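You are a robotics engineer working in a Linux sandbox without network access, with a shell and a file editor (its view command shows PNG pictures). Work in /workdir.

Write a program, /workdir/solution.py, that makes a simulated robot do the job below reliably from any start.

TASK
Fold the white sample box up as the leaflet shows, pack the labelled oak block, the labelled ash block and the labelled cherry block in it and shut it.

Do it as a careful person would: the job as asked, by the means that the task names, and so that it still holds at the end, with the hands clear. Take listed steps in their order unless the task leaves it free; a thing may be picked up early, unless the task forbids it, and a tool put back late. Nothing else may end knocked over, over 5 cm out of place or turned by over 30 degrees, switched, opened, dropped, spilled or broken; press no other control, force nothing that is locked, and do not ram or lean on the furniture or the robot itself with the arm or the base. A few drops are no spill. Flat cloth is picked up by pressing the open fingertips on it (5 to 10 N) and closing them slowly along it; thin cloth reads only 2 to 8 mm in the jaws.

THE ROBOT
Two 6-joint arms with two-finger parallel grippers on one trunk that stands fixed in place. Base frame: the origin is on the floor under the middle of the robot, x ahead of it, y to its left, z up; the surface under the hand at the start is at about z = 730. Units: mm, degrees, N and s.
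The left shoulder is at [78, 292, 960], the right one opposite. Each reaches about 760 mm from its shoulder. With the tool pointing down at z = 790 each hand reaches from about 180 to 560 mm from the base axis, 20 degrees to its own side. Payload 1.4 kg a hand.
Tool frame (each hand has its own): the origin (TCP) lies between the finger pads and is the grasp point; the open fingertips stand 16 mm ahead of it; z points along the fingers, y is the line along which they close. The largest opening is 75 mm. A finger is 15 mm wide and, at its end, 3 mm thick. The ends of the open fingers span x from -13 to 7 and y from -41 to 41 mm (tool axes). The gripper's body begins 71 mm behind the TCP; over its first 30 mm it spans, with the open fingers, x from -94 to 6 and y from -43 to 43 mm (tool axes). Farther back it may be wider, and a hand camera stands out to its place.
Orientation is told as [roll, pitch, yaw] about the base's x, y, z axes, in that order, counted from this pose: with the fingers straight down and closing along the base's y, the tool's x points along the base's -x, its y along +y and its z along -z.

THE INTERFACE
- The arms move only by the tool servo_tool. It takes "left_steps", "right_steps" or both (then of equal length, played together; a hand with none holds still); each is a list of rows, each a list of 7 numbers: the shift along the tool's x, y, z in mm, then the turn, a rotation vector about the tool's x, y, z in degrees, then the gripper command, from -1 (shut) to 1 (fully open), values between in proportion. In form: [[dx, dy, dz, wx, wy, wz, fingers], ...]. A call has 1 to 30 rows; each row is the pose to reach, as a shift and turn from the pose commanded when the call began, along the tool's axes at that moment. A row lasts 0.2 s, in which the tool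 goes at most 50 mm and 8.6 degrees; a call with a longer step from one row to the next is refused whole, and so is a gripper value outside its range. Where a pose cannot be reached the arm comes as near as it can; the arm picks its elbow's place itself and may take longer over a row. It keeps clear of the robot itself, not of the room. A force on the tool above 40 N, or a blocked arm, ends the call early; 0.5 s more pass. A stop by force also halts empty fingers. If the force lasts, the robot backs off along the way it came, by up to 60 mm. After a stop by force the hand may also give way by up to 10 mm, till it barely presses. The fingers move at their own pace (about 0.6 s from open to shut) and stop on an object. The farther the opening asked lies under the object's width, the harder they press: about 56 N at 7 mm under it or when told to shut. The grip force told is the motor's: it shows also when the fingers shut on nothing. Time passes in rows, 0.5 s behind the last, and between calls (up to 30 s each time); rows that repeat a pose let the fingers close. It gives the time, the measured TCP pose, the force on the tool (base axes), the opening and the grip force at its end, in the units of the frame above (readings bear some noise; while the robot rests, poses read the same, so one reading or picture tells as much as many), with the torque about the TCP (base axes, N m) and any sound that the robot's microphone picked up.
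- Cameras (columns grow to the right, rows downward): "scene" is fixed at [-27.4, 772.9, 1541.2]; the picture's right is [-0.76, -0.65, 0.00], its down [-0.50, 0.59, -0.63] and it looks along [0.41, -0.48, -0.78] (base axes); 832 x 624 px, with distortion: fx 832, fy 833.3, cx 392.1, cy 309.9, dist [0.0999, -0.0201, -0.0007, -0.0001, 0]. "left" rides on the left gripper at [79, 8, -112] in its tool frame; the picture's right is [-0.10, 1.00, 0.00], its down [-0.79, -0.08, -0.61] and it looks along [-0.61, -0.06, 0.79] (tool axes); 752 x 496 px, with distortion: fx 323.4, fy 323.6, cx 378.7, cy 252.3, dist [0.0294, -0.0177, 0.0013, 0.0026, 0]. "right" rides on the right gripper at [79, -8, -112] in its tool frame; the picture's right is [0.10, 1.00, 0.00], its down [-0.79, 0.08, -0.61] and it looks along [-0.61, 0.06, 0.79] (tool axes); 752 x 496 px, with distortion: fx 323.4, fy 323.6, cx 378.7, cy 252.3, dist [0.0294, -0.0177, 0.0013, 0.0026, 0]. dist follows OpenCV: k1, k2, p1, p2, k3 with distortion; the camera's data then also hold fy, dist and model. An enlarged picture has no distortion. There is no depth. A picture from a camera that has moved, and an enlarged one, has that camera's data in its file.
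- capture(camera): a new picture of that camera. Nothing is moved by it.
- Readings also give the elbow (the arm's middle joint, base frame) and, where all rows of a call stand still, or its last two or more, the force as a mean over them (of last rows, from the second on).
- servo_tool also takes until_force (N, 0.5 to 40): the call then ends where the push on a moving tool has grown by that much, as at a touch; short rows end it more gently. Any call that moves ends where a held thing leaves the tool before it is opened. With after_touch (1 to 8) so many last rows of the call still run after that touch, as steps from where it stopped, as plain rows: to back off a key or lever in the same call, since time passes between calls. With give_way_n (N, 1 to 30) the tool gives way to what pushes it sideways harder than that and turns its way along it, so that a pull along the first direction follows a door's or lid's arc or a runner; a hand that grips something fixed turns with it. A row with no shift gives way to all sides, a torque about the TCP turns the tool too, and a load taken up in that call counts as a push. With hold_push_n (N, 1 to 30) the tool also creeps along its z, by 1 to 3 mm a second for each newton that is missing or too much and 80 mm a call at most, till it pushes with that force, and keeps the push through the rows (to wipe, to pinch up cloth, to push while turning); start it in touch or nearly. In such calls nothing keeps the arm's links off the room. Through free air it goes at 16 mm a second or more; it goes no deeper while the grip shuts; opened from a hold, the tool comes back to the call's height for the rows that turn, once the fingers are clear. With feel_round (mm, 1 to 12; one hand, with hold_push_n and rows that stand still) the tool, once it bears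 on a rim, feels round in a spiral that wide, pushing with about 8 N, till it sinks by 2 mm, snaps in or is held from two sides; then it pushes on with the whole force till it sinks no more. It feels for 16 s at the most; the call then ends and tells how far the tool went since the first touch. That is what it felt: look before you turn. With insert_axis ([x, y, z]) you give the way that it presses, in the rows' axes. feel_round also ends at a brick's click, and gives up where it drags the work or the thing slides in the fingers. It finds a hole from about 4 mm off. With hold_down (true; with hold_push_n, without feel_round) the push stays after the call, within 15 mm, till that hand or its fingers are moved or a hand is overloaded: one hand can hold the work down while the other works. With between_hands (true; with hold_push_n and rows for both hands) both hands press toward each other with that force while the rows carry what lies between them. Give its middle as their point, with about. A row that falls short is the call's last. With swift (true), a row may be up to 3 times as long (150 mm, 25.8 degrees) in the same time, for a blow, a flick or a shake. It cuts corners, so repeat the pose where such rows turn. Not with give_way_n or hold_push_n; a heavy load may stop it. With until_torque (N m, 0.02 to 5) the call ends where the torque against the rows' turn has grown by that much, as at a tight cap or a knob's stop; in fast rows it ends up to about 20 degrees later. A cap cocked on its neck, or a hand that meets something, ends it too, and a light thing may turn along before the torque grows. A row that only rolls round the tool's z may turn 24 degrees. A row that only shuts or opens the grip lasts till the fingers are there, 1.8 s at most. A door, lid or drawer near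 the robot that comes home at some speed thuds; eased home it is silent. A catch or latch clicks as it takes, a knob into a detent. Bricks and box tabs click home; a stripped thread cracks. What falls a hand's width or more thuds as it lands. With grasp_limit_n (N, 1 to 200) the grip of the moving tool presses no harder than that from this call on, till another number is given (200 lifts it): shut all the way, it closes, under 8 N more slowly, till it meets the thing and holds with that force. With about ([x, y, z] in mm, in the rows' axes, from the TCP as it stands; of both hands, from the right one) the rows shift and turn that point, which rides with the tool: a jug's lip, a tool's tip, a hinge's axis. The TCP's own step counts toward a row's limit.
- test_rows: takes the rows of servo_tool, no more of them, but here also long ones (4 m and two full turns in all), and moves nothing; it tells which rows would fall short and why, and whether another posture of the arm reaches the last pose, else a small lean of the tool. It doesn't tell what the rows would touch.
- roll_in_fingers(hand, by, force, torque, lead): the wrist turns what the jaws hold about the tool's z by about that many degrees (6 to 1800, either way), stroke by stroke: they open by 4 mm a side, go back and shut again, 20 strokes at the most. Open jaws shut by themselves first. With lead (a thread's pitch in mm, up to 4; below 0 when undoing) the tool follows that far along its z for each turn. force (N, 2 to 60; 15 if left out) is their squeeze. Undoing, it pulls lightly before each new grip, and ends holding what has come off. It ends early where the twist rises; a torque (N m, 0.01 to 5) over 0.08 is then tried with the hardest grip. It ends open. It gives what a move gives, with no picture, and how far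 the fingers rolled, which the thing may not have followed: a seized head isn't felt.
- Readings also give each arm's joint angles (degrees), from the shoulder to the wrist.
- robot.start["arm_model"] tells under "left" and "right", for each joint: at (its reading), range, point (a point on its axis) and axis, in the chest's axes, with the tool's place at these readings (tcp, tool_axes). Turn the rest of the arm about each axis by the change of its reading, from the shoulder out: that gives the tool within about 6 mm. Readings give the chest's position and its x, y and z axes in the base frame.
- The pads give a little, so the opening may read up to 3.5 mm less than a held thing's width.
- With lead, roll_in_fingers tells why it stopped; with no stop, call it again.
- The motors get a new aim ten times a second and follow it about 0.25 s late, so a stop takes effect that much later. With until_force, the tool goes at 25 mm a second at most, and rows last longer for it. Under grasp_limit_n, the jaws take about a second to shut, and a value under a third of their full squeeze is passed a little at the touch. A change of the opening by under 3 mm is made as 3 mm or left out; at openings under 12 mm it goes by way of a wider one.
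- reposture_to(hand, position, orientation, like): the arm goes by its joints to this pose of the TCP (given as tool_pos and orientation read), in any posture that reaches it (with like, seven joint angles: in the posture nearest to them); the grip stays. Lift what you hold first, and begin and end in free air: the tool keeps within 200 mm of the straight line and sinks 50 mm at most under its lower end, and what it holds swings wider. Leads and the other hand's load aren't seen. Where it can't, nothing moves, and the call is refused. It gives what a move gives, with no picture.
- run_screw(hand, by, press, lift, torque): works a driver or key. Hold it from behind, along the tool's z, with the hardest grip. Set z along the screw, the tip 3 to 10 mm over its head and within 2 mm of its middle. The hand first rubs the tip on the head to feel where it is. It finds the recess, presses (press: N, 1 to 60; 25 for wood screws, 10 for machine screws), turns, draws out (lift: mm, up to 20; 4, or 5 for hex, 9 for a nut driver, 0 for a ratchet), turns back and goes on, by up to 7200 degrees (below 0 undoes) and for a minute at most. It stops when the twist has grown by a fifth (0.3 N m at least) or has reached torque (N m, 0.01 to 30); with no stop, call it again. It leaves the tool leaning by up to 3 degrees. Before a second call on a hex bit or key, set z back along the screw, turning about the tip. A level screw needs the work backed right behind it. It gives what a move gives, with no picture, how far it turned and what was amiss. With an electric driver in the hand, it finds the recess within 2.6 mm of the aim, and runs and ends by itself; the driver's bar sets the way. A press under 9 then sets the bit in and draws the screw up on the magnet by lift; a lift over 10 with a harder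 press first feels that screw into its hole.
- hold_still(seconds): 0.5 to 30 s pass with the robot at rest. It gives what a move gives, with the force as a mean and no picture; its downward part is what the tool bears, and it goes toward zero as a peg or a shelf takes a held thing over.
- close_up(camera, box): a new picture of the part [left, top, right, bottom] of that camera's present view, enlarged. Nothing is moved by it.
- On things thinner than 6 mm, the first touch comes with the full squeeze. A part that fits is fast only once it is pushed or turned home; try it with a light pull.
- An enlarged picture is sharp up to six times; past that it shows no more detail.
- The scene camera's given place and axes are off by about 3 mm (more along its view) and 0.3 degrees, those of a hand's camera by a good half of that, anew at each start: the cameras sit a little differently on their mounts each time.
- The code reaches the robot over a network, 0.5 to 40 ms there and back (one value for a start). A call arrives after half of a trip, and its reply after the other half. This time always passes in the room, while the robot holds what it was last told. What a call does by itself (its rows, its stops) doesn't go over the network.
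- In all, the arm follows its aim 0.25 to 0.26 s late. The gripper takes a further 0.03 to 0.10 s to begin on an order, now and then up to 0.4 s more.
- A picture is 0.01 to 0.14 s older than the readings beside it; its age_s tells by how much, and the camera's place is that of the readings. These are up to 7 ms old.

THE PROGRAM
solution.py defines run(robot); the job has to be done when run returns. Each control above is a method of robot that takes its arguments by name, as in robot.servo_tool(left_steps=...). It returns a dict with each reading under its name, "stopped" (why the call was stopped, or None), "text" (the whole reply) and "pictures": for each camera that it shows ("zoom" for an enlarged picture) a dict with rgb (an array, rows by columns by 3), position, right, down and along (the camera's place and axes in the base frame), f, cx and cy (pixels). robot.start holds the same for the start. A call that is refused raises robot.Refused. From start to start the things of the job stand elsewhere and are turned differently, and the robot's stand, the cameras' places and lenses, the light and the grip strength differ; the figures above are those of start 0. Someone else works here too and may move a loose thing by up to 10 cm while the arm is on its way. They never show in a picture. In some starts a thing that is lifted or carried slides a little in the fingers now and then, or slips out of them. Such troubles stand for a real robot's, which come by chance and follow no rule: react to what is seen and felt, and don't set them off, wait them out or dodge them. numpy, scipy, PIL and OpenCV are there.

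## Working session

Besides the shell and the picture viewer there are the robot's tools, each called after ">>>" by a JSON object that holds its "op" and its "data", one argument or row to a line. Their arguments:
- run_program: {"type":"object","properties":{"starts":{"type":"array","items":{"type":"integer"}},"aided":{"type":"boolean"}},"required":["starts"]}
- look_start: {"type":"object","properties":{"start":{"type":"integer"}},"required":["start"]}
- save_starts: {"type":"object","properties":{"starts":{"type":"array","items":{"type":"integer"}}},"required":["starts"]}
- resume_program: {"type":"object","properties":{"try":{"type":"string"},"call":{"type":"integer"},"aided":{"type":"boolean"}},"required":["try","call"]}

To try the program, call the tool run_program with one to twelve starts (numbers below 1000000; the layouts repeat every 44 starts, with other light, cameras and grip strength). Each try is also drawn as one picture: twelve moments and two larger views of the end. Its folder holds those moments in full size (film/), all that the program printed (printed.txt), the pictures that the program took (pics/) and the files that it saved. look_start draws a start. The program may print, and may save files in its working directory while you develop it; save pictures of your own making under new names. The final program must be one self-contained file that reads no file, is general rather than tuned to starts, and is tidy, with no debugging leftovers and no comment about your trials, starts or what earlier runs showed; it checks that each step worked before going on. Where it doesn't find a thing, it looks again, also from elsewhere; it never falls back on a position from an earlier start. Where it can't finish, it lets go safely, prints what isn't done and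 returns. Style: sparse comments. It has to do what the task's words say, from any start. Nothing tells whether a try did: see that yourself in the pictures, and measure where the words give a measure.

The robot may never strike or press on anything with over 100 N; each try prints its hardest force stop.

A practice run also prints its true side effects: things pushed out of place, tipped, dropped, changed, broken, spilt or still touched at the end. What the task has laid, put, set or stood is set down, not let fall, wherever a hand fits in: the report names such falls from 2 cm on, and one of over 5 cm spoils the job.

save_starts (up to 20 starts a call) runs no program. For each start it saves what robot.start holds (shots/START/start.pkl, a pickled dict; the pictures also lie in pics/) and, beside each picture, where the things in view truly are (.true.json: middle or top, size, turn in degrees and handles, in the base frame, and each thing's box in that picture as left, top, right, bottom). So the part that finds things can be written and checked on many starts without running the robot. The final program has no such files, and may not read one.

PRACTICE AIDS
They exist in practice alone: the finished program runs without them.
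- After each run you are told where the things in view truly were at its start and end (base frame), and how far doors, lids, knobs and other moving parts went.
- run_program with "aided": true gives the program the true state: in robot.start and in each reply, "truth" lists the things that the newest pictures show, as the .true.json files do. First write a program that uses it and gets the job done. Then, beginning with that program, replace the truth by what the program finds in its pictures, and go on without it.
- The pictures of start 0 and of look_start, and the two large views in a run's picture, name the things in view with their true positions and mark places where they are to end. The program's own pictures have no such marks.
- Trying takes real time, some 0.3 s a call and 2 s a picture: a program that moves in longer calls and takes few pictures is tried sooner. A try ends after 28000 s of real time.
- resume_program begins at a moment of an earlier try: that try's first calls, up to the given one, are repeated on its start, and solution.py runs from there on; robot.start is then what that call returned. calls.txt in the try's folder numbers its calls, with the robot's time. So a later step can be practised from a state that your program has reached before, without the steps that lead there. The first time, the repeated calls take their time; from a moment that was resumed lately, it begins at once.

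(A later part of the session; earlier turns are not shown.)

```bash
cd /workdir; cat src/fold.py
```

```text
# ---------------------------------------------------------------- folding

class Flap(Work):
    """Jaws across a crease whose flap lies on the table, the outer pad on the flap."""

    def __init__(self, cell, arm, crease, out, length, shift, flip, lean, tilt=0):
        super().__init__(cell, arm)
        self.tilt = tilt
        self.out, self.length, self.lean, self.radius = vec(*out, 0), length, lean, length - 16
        self.axis = np.cross(UP, self.out)
        self.crease = vec(*crease, 0) + shift * self.axis
        self.R = leaning(np.degrees(np.arctan2(out[1], out[0])) + 90 * flip, lean)
        self.outer = np.sign(self.out @ self.R[:, 1])
        self.cost = abs(lean) / 3 + abs(shift) / 25

    def aim(self, reach, height, tilt, width, push=0.0, lift=0.0, finger=1):
        """The outer (or inner) fingertip `reach` beyond the crease, the tool leaning outward by `tilt`."""
        at = sole(self.lean) + vec(0, finger * self.outer * width / 2, 0)
        pose = placed(self.crease + self.out * reach + UP * height, rv(self.axis * tilt) @ self.R, at)
        return Aim(pose, UP * lift - self.out * push, at, width)

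    def tip(self, finger=1):
        p = self.where(sole(self.lean) + vec(0, finger * self.outer * self.arm.read('opening') / 2, 0)) - self.crease
        return p @ self.out, p[2]


class Pinch(Flap):
    """Squeezes the flap's edge against the inner finger's foothold and tips it up, so that it stays ajar."""
    PRESS, SQUEEZE, WIDTH, WIDEST, ANGLE = 19.0, 13.0, 66.0, 75.0, 25.0

    def straddle(self, inset, tilt, width, press=0.0, share=1.0, opening=None):
        """The inner finger stands `inset` behind the crease and bears that share of the press."""
        aim = self.aim(-inset, CARD, -tilt, width, finger=-1)
        at = aim.at * (1, 2 * share - 1, 1)
        return pressing(aim._replace(at=at, opening=width if opening is None else opening), press)

    def outline(self):
        inset, wide = self.WIDTH - self.length, self.WIDTH + 8
        return [lifted(self.straddle(inset, 0, wide), 30), self.straddle(inset, -3, wide, self.PRESS),
                self.straddle(inset, 18, self.WIDTH, self.PRESS)]

    def run(self, share):
        L, press, inset, wide = self.length, self.PRESS, self.WIDTH - self.length, self.WIDTH + 8
        self.come(self.outline()[0])
        self.touch(self.straddle(inset, -np.degrees(CARD / wide), wide, share=0.5), 12)
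        level = np.degrees((self.tip()[1] - self.tip(-1)[1] + CARD) / wide)

        def flat(width, press, opening=None):
            return self.straddle(inset, level - np.degrees(CARD / width), width, press, share, opening)
        print('   level', round(level, 1), np.round(self.tip(), 1), np.round(self.tip(-1), 1))  #D
        self.go(flat(wide, press))
        self.go(flat(self.WIDTH, press, 0), hold=6, grasp_limit_n=self.SQUEEZE)
        print('   shut', self.arm.read('opening'), self.arm.read('grasp_force'), np.round(self.tip(), 1), np.round(self.tip(-1), 1))  #D
        if self.arm.read('opening') > self.WIDEST:
            inset -= self.arm.read('opening') - self.WIDEST + 2
            self.go(flat(self.WIDEST - 2, 7, self.WIDEST - 3), hold=4)
            self.go(flat(self.WIDEST - 2, press, self.WIDEST - 3))
            print('   slid', self.arm.read('opening'), self.arm.read('grasp_force'), np.round(self.tip(), 1), np.round(self.tip(-1), 1))  #D
        held, tilt, inset = self.arm.read('opening'), level, -self.tip(-1)[0]
        if held > L - 4:
            aims, back = [], max(held - L, 0)
            for rise in np.linspace(0, self.ANGLE * L / (L + back), 10):
                width = back * cos(rise) + np.sqrt(min(L, held) ** 2 - (back * sin(rise)) ** 2)
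                tilt = level + rise - np.degrees(CARD / held)
                aims.append(self.straddle(inset, tilt, width, press, min(1, share + rise / 20), 0))
            self.go(*aims, hold=8)
            print('   top', self.arm.read('opening'), self.arm.read('grasp_force'), np.round(self.tip(), 1)); look(self.cell, self.arm.hand, fix=False)  #D
        self.go(self.straddle(inset + 1, tilt, wide, 6), lifted(self.straddle(inset + 1, tilt, wide), 6),
                lifted(self.straddle(inset - 4, 0, wide), 30))


class FrontPinch(Pinch):
    """The inner finger has to stand on the narrow wall top, or two creases share the bend and both spring back."""
    WIDTH, WIDEST, ANGLE = 54.0, 49.0, 28.0


class Hook(Flap):
    """Hooks a flap that stands ajar and bends it far enough for it to spring back upright."""

    def behind(self, angle, moment=0.0):
        r = self.radius
        return self.aim(r * cos(angle) + 1.5 * sin(angle), 1.5 + r * sin(angle) - 1.5 * cos(angle), 5, 30,
                        moment / r * sin(angle), moment / r * cos(angle))

    def strain(self, spots):
        return (22 - self.tilt) / 4 + np.abs((spots - self.crease) @ self.axis) / 25

    def edge(self, angle, below, push=0.0, gap=0.0):
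        L = self.length
        return self.aim(L * cos(angle) + below * sin(self.tilt) + gap, L * sin(angle) - below, self.tilt, 60, push)

    def outline(self):
        return [lifted(self.edge(0, 0, gap=9), 55), self.edge(0, 0, gap=9), self.behind(90, 200), self.behind(140, 300)]

    def run(self, ajar, over, moment, dwell):
        L, push = self.length, 9 - self.tilt / 9

        def bending(angle):
            return self.behind(angle, moment * np.clip((angle - ajar) / (ajar + 15), 0, 1))
        if ajar < 40:
            below = min(L * sin(ajar), 8)
            press = 3.0 * (below < 8)
            (self.touch if press else self.stand)(self.edge(ajar, below, gap=9), 2 * press)
            self.go(pressing(self.edge(ajar, below, 0), press, -2 * self.out), step=4)
            angles = ajar + np.linspace(0, 1, 8) ** 1.5 * (55 - ajar)
            aims = [self.edge(a, below + 0.1 * (a - ajar), min(push, 1.2 * moment / L / sin(a))) for a in angles]
            aims[0] = aims[0]._replace(force=aims[0].force - press * UP)
        else:
            self.stand(self.edge(ajar, 18, gap=12), 0)
            aims = [self.edge(ajar, 18)]
        self.go(*aims, *map(bending, np.linspace(max(70, ajar + 10), over - 15, 6)), self.behind(over, 1.3 * moment))
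        look(self.cell, self.arm.hand, fix=False)  #D
        self.cell.robot.hold_still(seconds=dwell)
        print('   over', np.round(self.tip(), 1), pushes(self.cell, self.arm, self.behind(over).at)); look(self.cell, self.arm.hand, fix=False)  #D
        self.go(*[self.behind(a, m) for a, m in zip(np.linspace(over, 80, 5)[1:], moment * vec(0.5, 0.2, 0, 0))],
                self.aim(22, self.radius, 5, 30), self.aim(22, 75, 5, 30), step=15)


def chain(front, top, inner, back=0.0):
    """Reach and height of the front wall's top and of a point `back` from the inner wall's edge, and that wall's slope."""
    slopes = np.cumsum((front, top, inner))
    points = np.cumsum(vec(48.2, 6.7, 44.6 - back)[:, None] * np.c_[cos(slopes), sin(slopes)], 0) + (0, 1.5)
    return points[0], points[2] + 1.5 * vec(sin(slopes[2]), -cos(slopes[2])), slopes[2]


class Raise(Flap):
    """Hooks the front wall up by its far edge, grasps it as deep as the wall top and creases that."""

    def riding(self, front, top, inner, push=0.0, gap=0.0):
        _, edge, slope = chain(front, top, inner)
        tip = edge - np.interp(slope, (10, 70), (5, 9)) * vec(sin(self.tilt), cos(self.tilt))
        lift = np.clip(min(200, 12 * slope) - push * edge[1], 0, 200) / edge[0] * (push > 0)
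        return self.aim(tip[0] + gap, max(tip[1], 0), self.tilt, 30, push, lift)

    def grasped(self, front, top, opening=0.0, depth=52.0):
        _, tip, slope = chain(front, top, 0, depth)
        return self.aim(*tip, 90 - slope, max(opening, 3))._replace(opening=opening)

    def strain(self, spots):
        return np.abs((spots - self.crease) @ self.axis) / 25

    def outline(self):
        start = self.riding(0, 0, 0, gap=9)
        return [lifted(start, 40), start, self.riding(22, 14, 26, 4), self.grasped(44, 18, 14), self.grasped(15, 78)]

    def run(self):
        rest = vec(*(max(0, self.cell.angles[name]) for name in family('front')))
        start = self.riding(*rest, gap=9)
        press = 3.0 * (apply(start.pose, start.at)[2] < 2)
        (self.touch if press else self.stand)(start, 2 * press)
        self.go(pressing(self.riding(*rest), press, -2 * self.out), pressing(self.riding(*rest), press, -5.5 * self.out), step=4)
        print('   edge', np.round(self.tip(), 1))  #D
        way = (((0, 3, 8), 6), ((1, 6, 11), 6), ((5, 9, 16), 5.5), ((12, 12, 21), 4.5), ((22, 14, 25), 3.7), ((34, 14, 25), 3.2))
        self.go(*[self.riding(*np.maximum(rest, state), push) for state, push in way], step=8)
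        print('   up', np.round(self.tip(), 1)); look(self.cell, self.arm.hand, fix=False)  #D
        self.go(self.grasped(42, 26, 16, 25)._replace(force=-3 * self.out), self.grasped(44, 18, 14, 54)._replace(force=-3 * self.out),
                step=8, ease=True)
        self.arm.grip(0.0, hold=3, grasp_limit_n=50)
        print('   grasp', np.round(self.tip(), 1), self.arm.read('opening'), self.arm.read('grasp_force')); look(self.cell, self.arm.hand, fix=False)  #D
        if self.arm.read('opening') > 1.2:
            self.go(*[self.grasped(*state) for state in np.linspace((38, 26), (15, 78), 6)], hold=8)
            print('   bent', np.round(self.tip(), 1), self.arm.read('opening'), self.arm.read('grasp_force')); look(self.cell, self.arm.hand, fix=False)  #D
            self.go(self.grasped(18, 58), self.grasped(20, 42))
        loose = self.grasped(20, 42)._replace(opening=30.0)
        self.go(loose, loose, loose._replace(pose=backed(loose.pose, 70)))


class Roll(Flap):
    """The inner fingertip stands the front up and takes the inner wall over and down; then the jaws squeeze it home."""
    MOMENT = 220.0

    def behind(self, front, bend, off=0.0, load=1.0):
        top = min(0.7 * bend, 90)
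        end, edge, slope = chain(front, top, bend - top)
        slope = max(slope, 95)
        bite = np.interp(slope, (100, 140, 180), (22, 14, 11))
        tip = edge - bite * vec(cos(slope), sin(slope)) + (2 * max(sin(slope), 0), 0) + off * vec(sin(slope), -cos(slope))
        if front < 90:
            push, lift = load * self.MOMENT * tip[::-1] / (tip @ tip)
        else:
            push, lift = np.linalg.solve(vec(tip, tip - end)[:, ::-1], self.MOMENT * vec(1.2, np.interp(bend, (55, 80), (0.6, 1))))
        width = max(14, end[0] - tip[0] + np.interp(slope, (110, 150), (0, 16)))
        return self.aim(*tip, np.interp(slope, (130, 200), (self.tilt, 0)), width, push, lift, finger=-1)

    def strain(self, spots):
        return np.abs((spots - self.crease) @ self.axis) / 12

    def rest(self):
        return self.cell.angles['front'], self.cell.angles['top'] + self.cell.angles['inner']

    def squeeze(self, width, press=0.0, opening=None, tilt=0.0):
        return pressing(self.aim(1.5, 14, tilt, width), press)._replace(opening=width if opening is None else opening)

    def seat(self):
        """Under a light grip the pads slide down and drag the tabs into their slots."""
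        self.cell.heard = ''
        self.go(self.squeeze(10, 0, 0), hold=6, grasp_limit_n=9)
        for press in (14, 19, 24):
            self.go(self.squeeze(10, press, 0), hold=5, step=2)
            print('   down', np.round(self.tip(-1), 1), self.arm.read('opening'), self.arm.read('grasp_force'))  #D
            if 'click' in self.cell.heard:
                break
        self.go(self.squeeze(10, 0, 0))

    def outline(self):
        start = self.behind(*self.rest(), 14, 0)
        return [lifted(start, 50), start, self.behind(70, 60), self.behind(90, 100), self.squeeze(40, 6)]

    def run(self):
        front, bend = self.rest()
        self.go(self.behind(front, bend, 14, 0), step=15, ease=True)
        self.arm.settle()
        self.go(self.behind(front, bend, 0, 0), step=8)
        way = [*np.linspace((front + 8, bend + 14), (88, bend + 22), 6), *[(90, a) for a in range(66, 140, 12) if a > bend + 26]]
        self.follow(*[self.behind(*state) for state in way])
        show(self.cell, self.arm, 'rolled', self.behind(90, 138).at); look(self.cell, self.arm.hand, fix=False)  #D
        self.go(self.aim(-28, 22, 0, 34, 0, -8, finger=-1), self.squeeze(24, 6), self.squeeze(18, 2), step=4, grasp_limit_n=200)
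        for tilt in (0, 0, 3, -3, 3, 0):
            self.go(self.squeeze(10, -2, 0, tilt), hold=6)
            print('   hard', np.round(self.tip(-1), 1), self.arm.read('opening'), self.arm.read('grasp_force'))  #D
            if self.arm.read('opening') < 11:
                self.seat()
                break
        self.go(self.squeeze(10, 0, 30), hold=2)
        retreat(self.cell, self.arm, 80)


class Ear(Work):
    """Grasps an ear from above and turns it round the end of its side wall."""

    def __init__(self, cell, arm, name, flip, lean):
        super().__init__(cell, arm)
        self.name, self.cost = name, abs(lean) / 3
        self.signs = np.sign(PANELS[name][3][0] + (0,))
        self.R = leaning(90 * flip, lean)

    def aim(self, angle, opening):
        grasp = placed(self.signs * (96.5, 83.2 + 34, 0) + 25 * UP, self.R)
        turn = about(self.signs * (96.5, 83.2, 0), UP * angle * self.signs[0] * self.signs[1])
        return Aim(turn @ grasp, NONE, TIP, opening)

    def strain(self, spots):
        return 400 / np.linalg.norm(spots - self.signs * (96.5, 83.2, 0), axis=1)

    def outline(self):
        start = self.cell.angles[self.name]
        return [lifted(self.aim(start, 40), 45), self.aim(start, 40)] + [self.aim(a, 3) for a in (50, 100, 145)]

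    def run(self, over):
        start = self.cell.angles[self.name]
        self.go(lifted(self.aim(start, 40), 32), ease=True)
        self.arm.settle()
        self.go(self.aim(start, 40), step=12, ease=True)
        self.arm.grip(1.0, grasp_limit_n=35)
        print('   grasp', self.arm.read('opening'), self.arm.read('grasp_force'))  #D
        self.go(*[self.aim(a, 1.0) for a in np.linspace(start, over, 12)[1:]], hold=10, turn=8)
        show(self.cell, self.arm, 'ear'); look(self.cell, self.arm.hand, fix=False)  #D
        self.go(*[self.aim(a, 1.0) for a in np.linspace(over, 88, 5)[1:]], turn=8)
        self.go(self.aim(88, 24), self.aim(88, 24), lifted(self.aim(88, 24), 50), step=15)


BASE_SPOTS = [(u, v) for u in (-25, 0, 25) for v in (-45, 0, 45)]
LID_SPOTS = [(u, v) for u in (-35, 0, 35) for v in (160, 200)]
# name: the crease's middle, the way out, the flap's width, the room along it, the crease's moment (N mm), footholds
FLAPS = {'side+': ((96.5, 0), (1, 0), 47.0, 60, 190, BASE_SPOTS),
         'side-': ((-96.5, 0), (-1, 0), 47.0, 60, 190, BASE_SPOTS),
         'wing+': ((92.2, 230), (1, 0), 39.5, 30, 170, LID_SPOTS),
         'wing-': ((-92.2, 230), (-1, 0), 39.5, 30, 170, LID_SPOTS),
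         'tuck': ((0, 297.2), (0, 1), 39.1, 50, 200, LID_SPOTS)}


def family(name):
    return [name] + [kin for child in CREASES if PANELS[child][0] == name for kin in family(child)]


def with_hold(cell, work, hold, action):
    """Runs the action while the other hand holds the box down."""
    holder = Work(cell, cell.other(work.arm))
    work.come(work.outline()[0])
    holder.arm.opening = hold.opening
    travel(cell, holder.arm, cell.box @ lifted(hold, 25).pose)
    holder.stand(hold, -hold.force[2])
    work.arm.brace = holder.arm, moved(cell.box, pressing(hold, -hold.force[2]))
    try:
        action()
    finally:
        work.arm.brace = None
    holder.step_off(hold, 30)


def fold_flap(cell, name, over, dwell, done=78):
    crease, out, length, span, moment, spots = FLAPS[name]

    def ways(kind, leans, tilts=(0,)):
        return [kind(cell, arm, crease, out, length, shift, flip, lean, tilt) for arm in cell.arms.values()
                for shift in np.linspace(-span, span, 5) for flip in (1, -1) for lean in leans for tilt in tilts]
    hooking = Job(cell, ways(Hook, (0, -10, 10), (8, 22)), family(name), [{name: a} for a in (60, 100, 150)],
                  standing_on(spots, 18.0))
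    for _ in range(3):
        if cell.angles[name] > done:
            return
        if cell.angles[name] < 3.5:
            pinching = Job(cell, ways(Pinch, (0,)), family(name))
            pinch = arrange(cell, Both(pinching, hooking)).work
            pinch.run(0.85)
            cell.check(pinch.arm)
        if cell.angles[name] >= 3.5:
            choice = arrange(cell, hooking, 3.0)
            with_hold(cell, choice.work, *choice.holds, lambda: choice.work.run(cell.angles[name], over, moment, dwell))
            cell.check(choice.work.arm)


class Both:
    """A job that is to be done where the next one has room too."""

    def __init__(self, first, second):
        self.first, self.second = first, second

    def rate(self, box):
        choice = self.first.rate(box)
        return choice if choice.score < -10 else choice._replace(score=min(choice.score, self.second.rate(box).score))


def fold_ear(cell, name, over=145):
    works = [Ear(cell, arm, name, flip, lean) for arm in cell.arms.values() for flip in (1, -1) for lean in (0, -12, 12, 24)]
    job = Job(cell, works, [name, PANELS[name][0]], [{name: a} for a in (0, 60, 100, 150)],
              standing_on(BASE_SPOTS + [(-60, -165), (0, -165), (60, -165), (-40, 170), (40, 170)], 12.0))
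    choice = arrange(cell, job)
    with_hold(cell, choice.work, *choice.holds, lambda: choice.work.run(over))
    cell.check(choice.work.arm)


def front_ways(cell, kind, leans, tilts, crease=-86.5, length=99.5, shifts=(-15, 0, 15)):
    return [kind(cell, arm, (0, crease), (0, -1), length, shift, flip, lean, tilt) for arm in cell.arms.values()
            for shift in shifts for flip in (1, -1) for lean in leans for tilt in tilts]


def raise_front(cell):
    spots, moving = [(u, v) for u in (-25, 0, 25) for v in (25, 50, 65)], family('front')
    for _ in range(4):
        if cell.angles['top'] + cell.angles['inner'] > 22:
            return
        raising = Job(cell, front_ways(cell, Raise, (0, -10, 10), (14,)), moving, [{'front': 35, 'top': 16, 'inner': 30}],
                      standing_on(spots, 14.0))
        if cell.angles['top'] + cell.angles['inner'] < 3.5:
            pinching = Job(cell, front_ways(cell, FrontPinch, (0,), (0,), -141.4, 44.6), moving)
            pinch = arrange(cell, Both(pinching, raising)).work
            pinch.run(0.85)
            cell.check(pinch.arm)
        if cell.angles['top'] + cell.angles['inner'] >= 3.5:
            choice = arrange(cell, raising, 3.0)
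            with_hold(cell, choice.work, *choice.holds, choice.work.run)
            cell.check(choice.work.arm)


def roll_front(cell):
    spots = [(u, v) for u in (-25, 0, 25) for v in (25, 50, 65)]
    job = Job(cell, front_ways(cell, Roll, (0, -10, 10), (0, 8)), family('front') + ['front ear+', 'front ear-'],
              [{'front': 85, 'top': 30, 'inner': 60}], standing_on(spots, 18.0))
    choice = arrange(cell, job, 3.0)
    with_hold(cell, choice.work, *choice.holds, choice.work.run)
    cell.check(choice.work.arm)


def square_sides(cell):
    for name in ('side+', 'side-'):
        if cell.angles[name] < 79:
            cell.check(carry(cell, cell.box, [name]))
```

```bash
cd /workdir; cat src/lid.py src/dbg.py; for f in exp/e30.py exp/e33.py exp/e34.py exp/e35.py; do echo "#### $f"; cat $f; done; cat tools/mk.sh tools/env.py tools/fake.py
```

```text
# ---------------------------------------------------------------- the lid

def lid_angles(slope):
    back = min(90.0, max(0.6 * slope, slope - 13))
    return {'back': back, 'lid': slope - back}


def lid_frame(slope):
    """From axes on the lid's outer face (u, away from its hinge, inward) to box axes."""
    return panel_frames(lid_angles(slope))['lid'] @ T(p=(0, 134.7, 0))


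class Lift(Work):
    """Takes the lid up by a wing, which turns between the pads, till it stays ajar."""

    def __init__(self, cell, arm, side, splay):
        super().__init__(cell, arm)
        self.side, self.splay, self.cost = side, splay, (20 - splay) / 5

    def grasped(self, slope, opening=0.0):
        lid = lid_frame(slope)
        wing = lid @ T(rv((0, self.side * self.splay, 0)), (self.side * 92.2, 95, 1.5))
        R = wing[:3, :3] @ rv((-0.75 * slope - 6, 0, 0)) @ leaning(-90, 0)
        return Aim(placed(apply(wing, (0, 0, 30)), R, NONE), NONE, NONE, opening)

    def outline(self):
        start = self.grasped(0, 50)
        return [start._replace(pose=backed(start.pose, 45)), start, self.grasped(45), self.grasped(90)]

    def run(self):
        self.go(self.grasped(0, 50), step=12, ease=True)
        self.arm.grip(0.0, hold=1, grasp_limit_n=14)
        print('   wing', self.arm.read('opening'))  #D
        self.go(*map(self.grasped, np.linspace(0, 90, 19)[1:]), hold=12)
        look(self.cell, 'scene', fix=False)  #D
        loose = self.grasped(45, 40)
        self.go(*map(self.grasped, (78, 66, 55, 45)), loose, loose, loose._replace(pose=backed(loose.pose, 60)))


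class Push(Work):
    """The inner fingertip pushes the lid over from behind; the outer pad is there to fold a wing in."""
    WIDTH, TILT = 74.0, 22.0

    def __init__(self, cell, arm, side, lean):
        super().__init__(cell, arm)
        self.side, self.lean, self.cost = side, lean, 0.0

    def behind(self, slope, off=34.0, squeeze=0.0, push=1.3, gap=0.0):
        lid = lid_frame(slope)
        along, inward = lid[:3, 1], lid[:3, 2]
        lean = np.interp(slope, (40, 110), (-24, self.lean))
        R = rv(along * self.side * np.interp(slope, (70, 120), (0, -self.TILT))) @ rv((lean, 0, 0)) @ leaning(90, 0)
        at = vec(7, -self.side * np.sign(R[0, 1]) * self.WIDTH / 2, 16)
        corner = apply(lid, (self.side * (14 + off), 163.5, 0))
        depth = np.interp(slope, (70, 120), (22, 52))
        tip = corner + depth * (R[:, 2] if slope < 90 + lean else -along) + vec(0, gap, 0)
        return Aim(placed(tip, R, at), push * inward - vec(self.side * squeeze, 0, 0), at, self.WIDTH)

    def outline(self):
        start = self.behind(22, gap=22, push=0)
        return [self.behind(124, 0, 8, 0), self.behind(150, 0, 8, 0), lifted(start, 45), start,
                *map(self.behind, (60, 95, 124)), self.behind(180, push=5)]


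class Poke(Work):
    """Lays the straight sides of both fingers on the other wing, one at its crease, and folds it in."""
    WIDTH = 22.0

    def __init__(self, cell, arm, side, lean):
        super().__init__(cell, arm)
        self.side, self.lean, self.cost = side, lean, abs(lean) / 10

    def beside(self, slope, off=0.0, squeeze=0.0):
        lid = lid_frame(slope)
        R = rv(lid[:3, 1] * self.side * -16) @ rv((self.lean * (slope / 150) ** 2, 0, 0)) @ leaning(90 - 90 * self.side, 0)
        at = vec(7, np.sign(R[:, 1] @ lid[:3, 2]) * self.WIDTH / 2, 16)
        tip = apply(lid, (self.side * (85.5 + off), 98, 29))
        return Aim(placed(tip, R, at), vec(-self.side * squeeze, 0, 0), at, self.WIDTH)

    def outline(self):
        return [self.beside(124, 0, 8), self.beside(150, 0, 8), self.beside(124, 38), self.beside(150, 25)]


def together(cell, works, steps):
    """Both hands go through their aims in step."""
    rows = [{arm: order for work, aim in zip(works, step) for arm, order in work.row(aim).items()} for step in steps]
    works[0].arm.send(rows)


def front_grasps():
    return [Aim(placed((u, -83.2, 42), leaning(heading, lean), NONE), NONE, NONE, 28.0)
            for u in (-55, 0, 55) for heading in (0, 180) for lean in (-45, -30, -15, 0, 15, 30, 45)]


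def take_front(cell, arm, hold):
    holder = Work(cell, arm)
    holder.come(lifted(hold, 45))
    holder.go(lifted(hold, 25), lifted(hold, 0), step=15, ease=True)
    arm.grip(0.0, grasp_limit_n=40)
    holder.go(pressing(hold, 5)._replace(opening=0.0))
    return holder


def leave_front(holder, hold):
    holder.go(lifted(hold, 0)._replace(opening=0.0))
    holder.go(lifted(hold, 0), hold=1)
    holder.go(lifted(hold, 32), moved(T(p=vec(0, -90, 0)), lifted(hold, 40)))

# ---------------------------------------------------------------- dev harness
import pickle, glob, os
np.set_printoptions(suppress=True,linewidth=170,precision=1)
OFF={'left':np.array([0.36,-0.28,0.77,-1.22,0.29,0.64]),'right':np.array([-1.17,1.29,-0.38,1.31,-1.01,2.7])}
NAMES={'front wall':'front','wall top':'top','inner wall':'inner','back wall':'back','lid':'lid','lid flap':'tuck'}
for w,t in(('left','-'),('right','+')): NAMES.update({w+' side':'side'+t,w+' front ear':'front ear'+t,w+' back ear':'back ear'+t,w+' lid wing':'wing'+t})
class Spy:
    def __init__(s,robot):
        s.r=robot; s.start=robot.start; s.Refused=robot.Refused; s.log=[]; s.truth={}; s.cell=None; s.note(s.start)
    def note(s,r):
        for t in r.get('truth') or []: s.truth[t['name'].replace('white sample box ','')]=t
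    def __getattr__(s,name):
        def call(**kw):
            r=getattr(s.r,name)(**kw); s.note(r)
            d={k:v for k,v in r.items() if k not in('pictures','text')}; d['kind']=name+' '+kw.get('camera','')
            d['arms']={h:{k:np.copy(v) for k,v in vars(a).items() if k in('offset','bias','lag','opening','sent','q','side','torque','force','adrift')} for h,a in s.cell.arms.items()}
            d['box']=s.cell.box.copy(); d['angles']=dict(s.cell.angles); s.log.append(d)
            extra=[k for k in r if not k.startswith(('left_','right_','chest','time','text','pictures','stopped','truth','stops','left joints','right joints','taken'))]
            if r.get('stopped') or extra: print('  !!',len(s.log),r.get('stopped'),{k:r[k] for k in extra})
            return r
        return call
class Cell:
    def __init__(s,robot,resume=None):
        s.robot=robot; s.heard=''; robot.cell=s; s.reply=robot.start; s.box=flat_pose(336.2,246,-6.5); s.angles={n:0. for n in CREASES}; s.table_edge=150; s.obstacles={'leaflet':(flat_pose(555,285,-4)@T(rv([0,38,0])),vec(0,-200,-20),vec(200,200,330)),'board':(flat_pose(441,-117,71),vec(-70,-125,-9),vec(70,125,30))}
        if resume:
            L=pickle.load(open(f'/workdir/runs/{resume[0]}/log.pkl','rb')); k=resume[1]-1
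            robot.start=pickle.load(open('/workdir/shots/0/start.pkl','rb')); robot.log=L[:k+1]
            s.reply=[d for d in robot.log if 'left_joint angles' in d][-1]
        s.arms={h:Arm(s,h) for h in('left','right')}
        for h,a in s.arms.items(): a.offset=OFF[h].copy()
        if resume:
            d=L[min(k+1,len(L)-1)]; s.box=d['box']; s.angles=dict(d['angles'])
            for h,a in s.arms.items():
                for n,v in L[k]['arms'][h].items(): setattr(a,n,v if v.ndim else v.item())
    def other(s,a): return s.arms['left' if a.hand=='right' else 'right']
    def card(s): return apply(s.box,card_points(s.angles))
    def spy(s,a,extra,at):
        s.n=getattr(s,'n',0)+1
        if s.n%3==0: show(s,a,'follow %s'%(extra@s.box[:3,:3]),at); look(s,a.hand,fix=False)
    def check(s,a): look(s,a.hand)
def look(c,cam='left',tag='',fix=True):
    if cam=='scene': c.robot.capture(camera='scene')
    elif isinstance(cam,str): c.robot.capture(camera=cam)
    else:
        P,half=cam; k=c.robot.start['pictures']['scene']; d=apply(c.box,P)-k['position']; z=d@k['along']
        x=k['f']*(d@k['right'])/z+k['cx']; y=k['f']*(d@k['down'])/z+k['cy']; h=k['f']*half/z
        c.robot.close_up(camera='scene',box=[int(max(0,x-h*4/3)),int(max(0,y-h)),int(min(832,x+h*4/3)),int(min(624,y+h))])
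    now={t['name'].replace('white sample box ',''):t for t in c.robot.log[-1].get('truth') or []}; b=now.get('white sample box')
    short=lambda n:n.replace('right ','+').replace('left ','-').replace(' wall','').replace('lid wing','wing').replace('front ear','fe').replace('back ear','be')
    seen=c.__dict__.setdefault('told',{}); new={n:round(t['now']) for n,t in sorted(now.items()) if 'now' in t and abs(t['now']-seen.get(n,0))>1.4}; seen.update(new)
    bb=b and (*map(int,b['centre']),int(b['yaw']),b['tilt']); print(len(c.robot.log),tag,' '.join(f"{short(n)}={v}" for n,v in new.items()),bb if bb and bb!=seen.get(0) else ''); seen[0]=bb or seen.get(0)
    c.angles.update({short(n) if 0 else NAMES[n]:t['now'] for n,t in now.items() if n in NAMES})
    if b and fix: c.box=flat_pose(*b['centre'][:2],b['yaw'])
def show(c,a,tag='',at=TIP):
    I=inv(c.box); p=apply(I@a.pose(),at); g=apply(I@a.goal(),at)
    print(len(c.robot.log),tag,a.hand[0],'at',p,'err',p-g,'F',-I[:3,:3]@a.read('force'),'g',a.read('opening'),a.read('grasp_force'))
def tell(c,ch):
    w=ch.work; print('score',round(ch.score),type(w).__name__,w.arm.hand,getattr(w,'crease',''),getattr(w,'tilt',''),getattr(w,'R',np.eye(3))[:,0].round(1),getattr(w,'lean',''),*[x for h in ch.holds for x in ('hold',apply(h.pose,h.at),h.pose[:3,2],h.force[2].round())])
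def pushes(c,a,at=TIP):
    q=a.joints(); d=a.kin.inverse(a.sent[None])[0][0]-q-a.bias; J=np.array([a.kin.torques(q,e,at) for e in np.eye(3)]).T
    return c.box[:3,:3].T@np.linalg.lstsq(J/(STIFFNESS*FRICTION)[:,None],d/FRICTION,rcond=None)[0]
RESUME=None
def run(robot):
    spy=Spy(robot)
    c=Cell(spy,RESUME)
    try: main(c)
    except Trouble as e: print('TROUBLE',e); look(c,'scene')
    finally: pickle.dump(spy.log,open('log.pkl','wb'))
#### exp/e30.py
RESUME=('062_start0',672)
def pack(c,block,u):
    a=c.arms['right']; board=c.obstacles.pop('board'); opts=[]
    card=c.card()
    for head in(90,-90):
        for lean in(0,-12,12,-24,24,-36,36):
            G=placed((0,0,-2),leaning(head,lean),sole(lean))
            for turn in(90,-90):
                P=np.array([block@T(rv((0,0,turn)))@G,c.box@T(p=(u,2,12))@G]); P=np.r_[P,T(p=UP*70)@P]
                m=min(room(c,a,P,60).min(),2*apart(balls(a,P[1:2],48),card)[0]+20)
                opts.append((capped(m)-abs(lean)/4,P))
    c.obstacles['board']=board
    s,P=max(opts,key=lambda o:o[0]); print('pack',round(s),P[1][:3,2],P[1][:3,0])
    pick,put=Aim(P[0],opening=66.),Aim(P[1],opening=0.)
    bring(c,a,lifted(pick,70)); a.move(lifted(pick,22),ease=True); a.settle(); a.move(pick,step=10,ease=True)
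    a.grip(0.,hold=2,grasp_limit_n=30); print('  held',a.read('opening'),a.read('grasp_force')); a.laden=True
    a.move(lifted(pick,70)._replace(opening=0.)); a.opening=0.
    a.move(lifted(put,75),ease=True); a.settle(); a.move(lifted(put,8),step=15,ease=True); a.settle(); a.move(pressing(put,4),step=3,hold=1)
    a.laden=False; w=a.read('opening')+8
    a.move(put._replace(opening=w),hold=2); a.move(lifted(put,75)._replace(opening=w),step=12)
def main(c):
    a=c.arms['left']; H=Work(c,c.arms['right']); hold=Aim(placed((-50,-83.2,34),leaning(0,30),NONE),NONE,NONE,36.)
    H.go(lifted(hold,0)._replace(opening=0.)); H.go(lifted(hold,0),hold=1); H.go(lifted(hold,45))
    park(c,a); look(c,'right'); c.check(carry(c,flat_pose(345,125,0))); park(c,a)
    for (x,y),u in (((517,-143),52),((366,-90),-52),((441,-117),0)):
        pack(c,flat_pose(x,y,71,751),u); look(c,'right')
    park(c,c.arms['right']); look(c,((0,0,40),170))
    for t in c.robot.log[-1]['truth']:
        if 'block' in t['name']: print(t['name'],apply(inv(c.box),t['centre']),t['yaw'],t['tilt'])
#### exp/e33.py
RESUME=('067_start0',570)
class Curl(Pinch):
    def outline(s):
        inset,wide=s.WIDTH-s.length,s.WIDTH+8
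        return [lifted(s.straddle(inset,0,wide),45),s.straddle(inset,-3,wide,s.PRESS),s.straddle(inset,22,s.WIDTH-10,s.PRESS)]
    def run(s,a0,name,N=21):
        L,wide=s.length,74.; inset=min(s.WIDTH-L*cos(a0),42); c=s.cell
        def say(tag):
            c.robot.capture(camera=s.arm.hand); tr={NAMES.get(t['name'][17:]):t.get('now') for t in c.robot.log[-1]['truth']}; b=[t for t in c.robot.log[-1]['truth'] if t['name']=='white sample box']
            o,i=s.tip(),s.tip(-1); print('  ',tag,'a',tr.get(name),'w',s.arm.read('opening'),s.arm.read('grasp_force'),'in',np.round(i,1),b and b[0]['centre'][:2])
        s.come(lifted(s.straddle(inset,0,wide),45))
        s.touch(s.straddle(inset,-np.degrees(CARD/wide),wide,share=0.5),12)
        level=np.degrees((s.tip()[1]-s.tip(-1)[1]+CARD)/wide)
        def flat(width,press,opening=None): return s.straddle(inset,level-np.degrees(CARD/width),width,press,0.85,opening)
        s.go(flat(wide,N)); s.go(flat(s.WIDTH,N,0),hold=9,grasp_limit_n=4.5 if a0>3 else 8)
        print('   shut',s.arm.read('opening'),s.arm.read('grasp_force')); held=s.arm.read('opening'); foot=-s.tip(-1)[0]; back=held-L*cos(a0)-1.5*sin(a0)
        def geo(a): return vec(back+L*cos(a)+1.5*sin(a),L*sin(a)-1.5)
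        E=geo(a0); t0=-np.degrees(CARD/held); bite=E[1]*cos(t0)-E[0]*sin(t0); aims=[]
        for x in np.arange(a0+4,100,4):
            E=geo(x); t=np.degrees(np.arctan2(E[1],E[0])-np.arcsin(bite/np.linalg.norm(E))); w=E@vec(cos(t),sin(t))
            aim=s.straddle(foot,level+t,w,N,min(1,0.85+(x-a0)/20),0)
            aims.append(aim._replace(force=aim.force-3*s.out*min(1,(t+3)/15)))
            if t>(20 if a0>3 else 10): break
        s.go(*aims,hold=2 if a0>27 else 14); say('%d t%d w%d'%(x,t,w))
        if a0>27:
            ws=np.linspace(s.arm.read('opening'),3,7)[1:]
            s.go(*[s.straddle(np.interp(k,(3,ws[0]),(5,foot)),level+20,k,np.interp(k,(3,ws[0]),(6,N))) for k in ws],grasp_limit_n=40); say('closing')
            s.go(s.straddle(5,level+20,3,6,opening=0),hold=18); say('shut')
            s.go(s.straddle(3,level,3,4,opening=0),lifted(s.straddle(3,level,3,opening=40),3),lifted(s.straddle(3,0,3,opening=50),55))
        else:
            s.go(s.straddle(foot+1,t,w+6,8),s.straddle(foot+1,t/2,wide,5),lifted(s.straddle(foot+1,0,wide),6),lifted(s.straddle(foot-8,0,wide),55))
def curl(c,name):
    crease,out,length,span,moment,_=FLAPS[name]
    for k in range(6):
        a0=max(0,c.angles[name])
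        if a0>48: return
        works=[Curl(c,arm,crease,out,length,sh,fl,0) for arm in c.arms.values() for sh in np.linspace(-span,span,3) for fl in(1,-1)]
        w=arrange(c,Job(c,works,family(name)),3).work
        try: w.run(a0,name)
        except Trouble as e: print(e); w.arm.grip(74.); retreat(c,w.arm,60)
        c.check(w.arm)
def main(c):
    look(c,'left')
    curl(c,'wing-')
    curl(c,'wing+')
    curl(c,'tuck')
    FLAPS['tuck']=FLAPS['tuck'][:5]+(BASE_SPOTS,)
    fold_flap(c,'tuck',172,5,done=94)
#### exp/e34.py
RESUME=('068_start0',688)
def pack(c,block,u):
    a=c.arms['right']; board=c.obstacles.pop('board'); opts=[]
    card=c.card()
    for head in(90,-90):
        for lean in(0,-12,12,-24,24,-36,36):
            G=placed((0,0,-2),leaning(head,lean),sole(lean))
            for turn in(90,-90):
                P=np.array([block@T(rv((0,0,turn)))@G,c.box@T(p=(u,2,12))@G]); P=np.r_[P,T(p=UP*70)@P]
                m=min(room(c,a,P,60).min(),2*apart(balls(a,P[1:2],48),card)[0]+20)
                opts.append((capped(m)-abs(lean)/4,P))
    c.obstacles['board']=board
    s,P=max(opts,key=lambda o:o[0]); print('pack',round(s),P[1][:3,2],P[1][:3,0])
    pick,put=Aim(P[0],opening=66.),Aim(P[1],opening=0.)
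    bring(c,a,lifted(pick,70)); a.move(lifted(pick,22),ease=True); a.settle(); a.move(pick,step=10,ease=True)
    a.grip(0.,hold=2,grasp_limit_n=30); print('  held',a.read('opening'),a.read('grasp_force')); a.laden=True
    a.move(lifted(pick,70)._replace(opening=0.)); a.opening=0.
    a.move(lifted(put,75),ease=True); a.settle(); a.move(lifted(put,8),step=15,ease=True); a.settle(); a.move(pressing(put,4),step=3,hold=1)
    a.laden=False; w=a.read('opening')+8
    a.move(put._replace(opening=w),hold=2); a.move(lifted(put,75)._replace(opening=w),step=12)
def main(c):
    a=c.arms['left']; c.check(carry(c,flat_pose(358,122,-15))); park(c,a)
    for (x,y),u in (((517,-143),52),((366,-90),-52),((441,-117),0)):
        pack(c,flat_pose(x,y,71,751),u)
    look(c,'right')
    moving=family('back'); sweep=[lid_angles(s) for s in(45,90)]
    job=Job(c,[Lift(c,a,sd,sp) for sd in(1,-1) for sp in(0,10,20)],moving,sweep,Holds(front_grasps(),5.,slice(None),card_points({**c.angles,**lid_angles(90)},moving)))
    ch=job.rate(c.box); tell(c,ch); w=ch.work; hold=ch.holds[0]; print(w.side,w.splay)
    w.come(w.outline()[0]); H=take_front(c,c.arms['right'],hold); w.run(); leave_front(H,hold); look(c,'scene')
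#### exp/e35.py
RESUME=('069_start0',757)
def main(c):
    A,B=c.arms['left'],c.arms['right']; c.box=flat_pose(349,125,-16); c.angles.update(back=25,lid=11)
    moving=family('back')
    P=[Push(c,A,-1,l) for l in(-36,-24,-12,0)]; K=[Poke(c,B,1,l) for l in(30,45,58,70)]; best=(-99,)
    for p in P:
        m1,l1,_=loaded(c,A,moved(c.box,stacked(p.outline())))
        for k in K:
            m2,l2,_=loaded(c,B,moved(c.box,stacked(k.outline()))); m=min(m1.min(),m2.min(),*[apart(l1[n:n+1],l2[n],RADII)[0] for n in(0,1)])
            if m>best[0]: best=(m,p,k)
    m,p,k=best; print(round(m),p.lean,k.lean)
    job=Job(c,[p],moving,[],Holds(front_grasps(),5.,slice(2,7),card_points({**c.angles,**lid_angles(124)},moving)))
    ch=job.rate(c.box); tell(c,ch); hold=ch.holds[0]
    def say(tag,s):
        look(c,((0,20,80),170),tag,fix=False); I=inv(c.box@lid_frame(s))
        print('     A',np.round(apply(I@A.pose(),p.behind(s).at)),pushes(c,A),'B',np.round(apply(I@B.pose(),k.beside(s).at)),pushes(c,B),c.heard)
    p.come(p.outline()[2]); H=take_front(c,B,hold)
    p.go(p.behind(22,gap=22,push=0),step=12)
    p.go(*[p.behind(x,push=min(1.3,x/40)) for x in np.linspace(24,124,22)],step=25); say('124',124)
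    leave_front(H,hold); say('free',124)
    st=k.beside(124,45); B.opening=st.opening; c.angles.update(lid_angles(124)); travel(c,B,c.box@st.pose); B.settle(); k.go(k.beside(124,30),step=8); say('beside',124)
    together(c,(p,k),[(p.behind(124,max(0,34-5*i)-0,min(8,max(0,1.3*(i-2))),1.3),k.beside(124,max(0,30-4.4*i),min(8,max(0,1.3*(i-2))))) for i in range(1,13)]); say('squeezed',124)
    together(c,(p,k),[(p.behind(s,0,8),k.beside(s,0,8)) for s in np.linspace(126,138,8)]); say('138',138)
    together(c,(p,k),[(p.behind(s,0,8),k.beside(s,0,8)) for s in np.linspace(140,154,8)]); say('154',154)
    together(c,(p,k),[(p.behind(154,o,f),k.beside(154,o,f)) for o,f in((0,6),(2,4),(5,2),(10,0),(16,0),(22,0),(26,0))]); say('loose',154)
    k.go(moved(T(p=vec(0,-90,30)),k.beside(154,45)))
    p.go(*[p.behind(s,26,0,4) for s in np.linspace(156,180,10)],step=15); p.go(p.behind(180,26,0,12),hold=10); say('pressed',180)
    e=p.behind(180,26,0,0); p.go(lifted(e,4),lifted(e,20),lifted(e,70),step=5); say('off',180)
    c.robot.hold_still(seconds=30); say('later',180)
#!/bin/bash
cat src/core.py src/model.py src/plan.py src/place.py src/fold.py src/lid.py src/dbg.py "$@" > solution.py; python3 -m py_compile solution.py
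# exec this to get the built solution's names and a Cell `c` at its RESUME moment, without a simulator
import sys,pickle,numpy as np,time
exec(open('/workdir/solution.py').read())
class _R:
    Refused=RuntimeError
    start=pickle.load(open('/workdir/shots/0/start.pkl','rb'))
c=Cell(Spy(_R()),RESUME)
def why(c,arm,aims):
    P=aims.pose; ce=balls(arm,P,aims.opening)
    print('  limits',(2*arm.kin.inverse(P)[1]).round(),'body',body_room(arm,ce).round(),'table',(np.delete(ce[...,2]-RADII-TABLE,TIPS,1).min(1)*3).round(),*[(n,(outside(apply(inv(f),ce),l,h)-RADII).min(1).round()) for n,(f,l,h) in c.obstacles.items()],'loaded',loaded(c,arm,aims)[0].round())
# dry run of solution.py with an ideal robot (no contact): python3 tools/fake.py [start]
import sys,pickle,numpy as np,time
G={}; exec(open('/workdir/solution.py').read(),G)
st=pickle.load(open(f'/workdir/shots/{sys.argv[1] if len(sys.argv)>1 else 0}/start.pkl','rb'))
class R:
    Refused=RuntimeError
    def __init__(s):
        s.start=st; s.r={k:v for k,v in st.items() if k not in('pictures','arm_model')}; s.n=0; s.r["stopped"]=None; s.r["text"]=""
        s.kin={h:G['Kinematics'](st['arm_model'][h],np.array([0,0,960.])) for h in('left','right')}
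        s.M={h:s.kin[h].pose(np.array(st[h+'_joint angles'])[G['JOINTS']]) for h in s.kin}
    def servo_tool(s,**kw):
        s.n+=1
        for h in s.kin:
            rows=kw.get(h+'_steps')
            if rows:
                r=rows[-1]; s.M[h]=s.M[h]@G['T'](G['rv'](r[3:6]),r[:3]); q=s.kin[h].inverse(s.M[h][None])[0][0]
                q=s.cell.arms[h].q if hasattr(s,'cell') else q; s.r[h+'_joint angles']=list(np.insert(q,2,0)); s.r[h+'_opening']=(r[6]+1)*37.5; n=len(rows)
        s.r['time']+=0.5+0.2*n
        return dict(s.r)
    def __getattr__(s,n): return lambda **kw: {**s.r,'pictures':{}}
C=G['Cell']; i0=C.__init__
def init(c,*a,**k): i0(c,*a,**k); R.cell=c
C.__init__=init
def wrap_(cls,f):
    r=G[cls].run
    def run(w,*a): x=r(w,*a); f(w); return x
    G[cls].run=run
def nm(w): return ([n for n,f in G['FLAPS'].items() if np.allclose(f[1],w.out[:2]) and abs(f[2]-w.length)<.01]+['inner'])[0]
wrap_('Raise',lambda w:w.cell.angles.update(front=13.,top=44.,inner=4.)); wrap_('Roll',lambda w:w.cell.angles.update({n:90. for n in('front','top','inner','side+','side-','front ear+','front ear-')})); wrap_('Pinch',lambda w:w.cell.angles.update({nm(w):6.})); wrap_('Hook',lambda w:w.cell.angles.update({nm(w):92.}))
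wrap_('Ear',lambda w:w.cell.angles.update({w.name:75.}))
import os; os.chdir('/tmp'); t=time.time(); r=R(); G['run'](r); print('calls',r.n,'time',round(r.r['time']),'cpu',round(time.time()-t,1))
```

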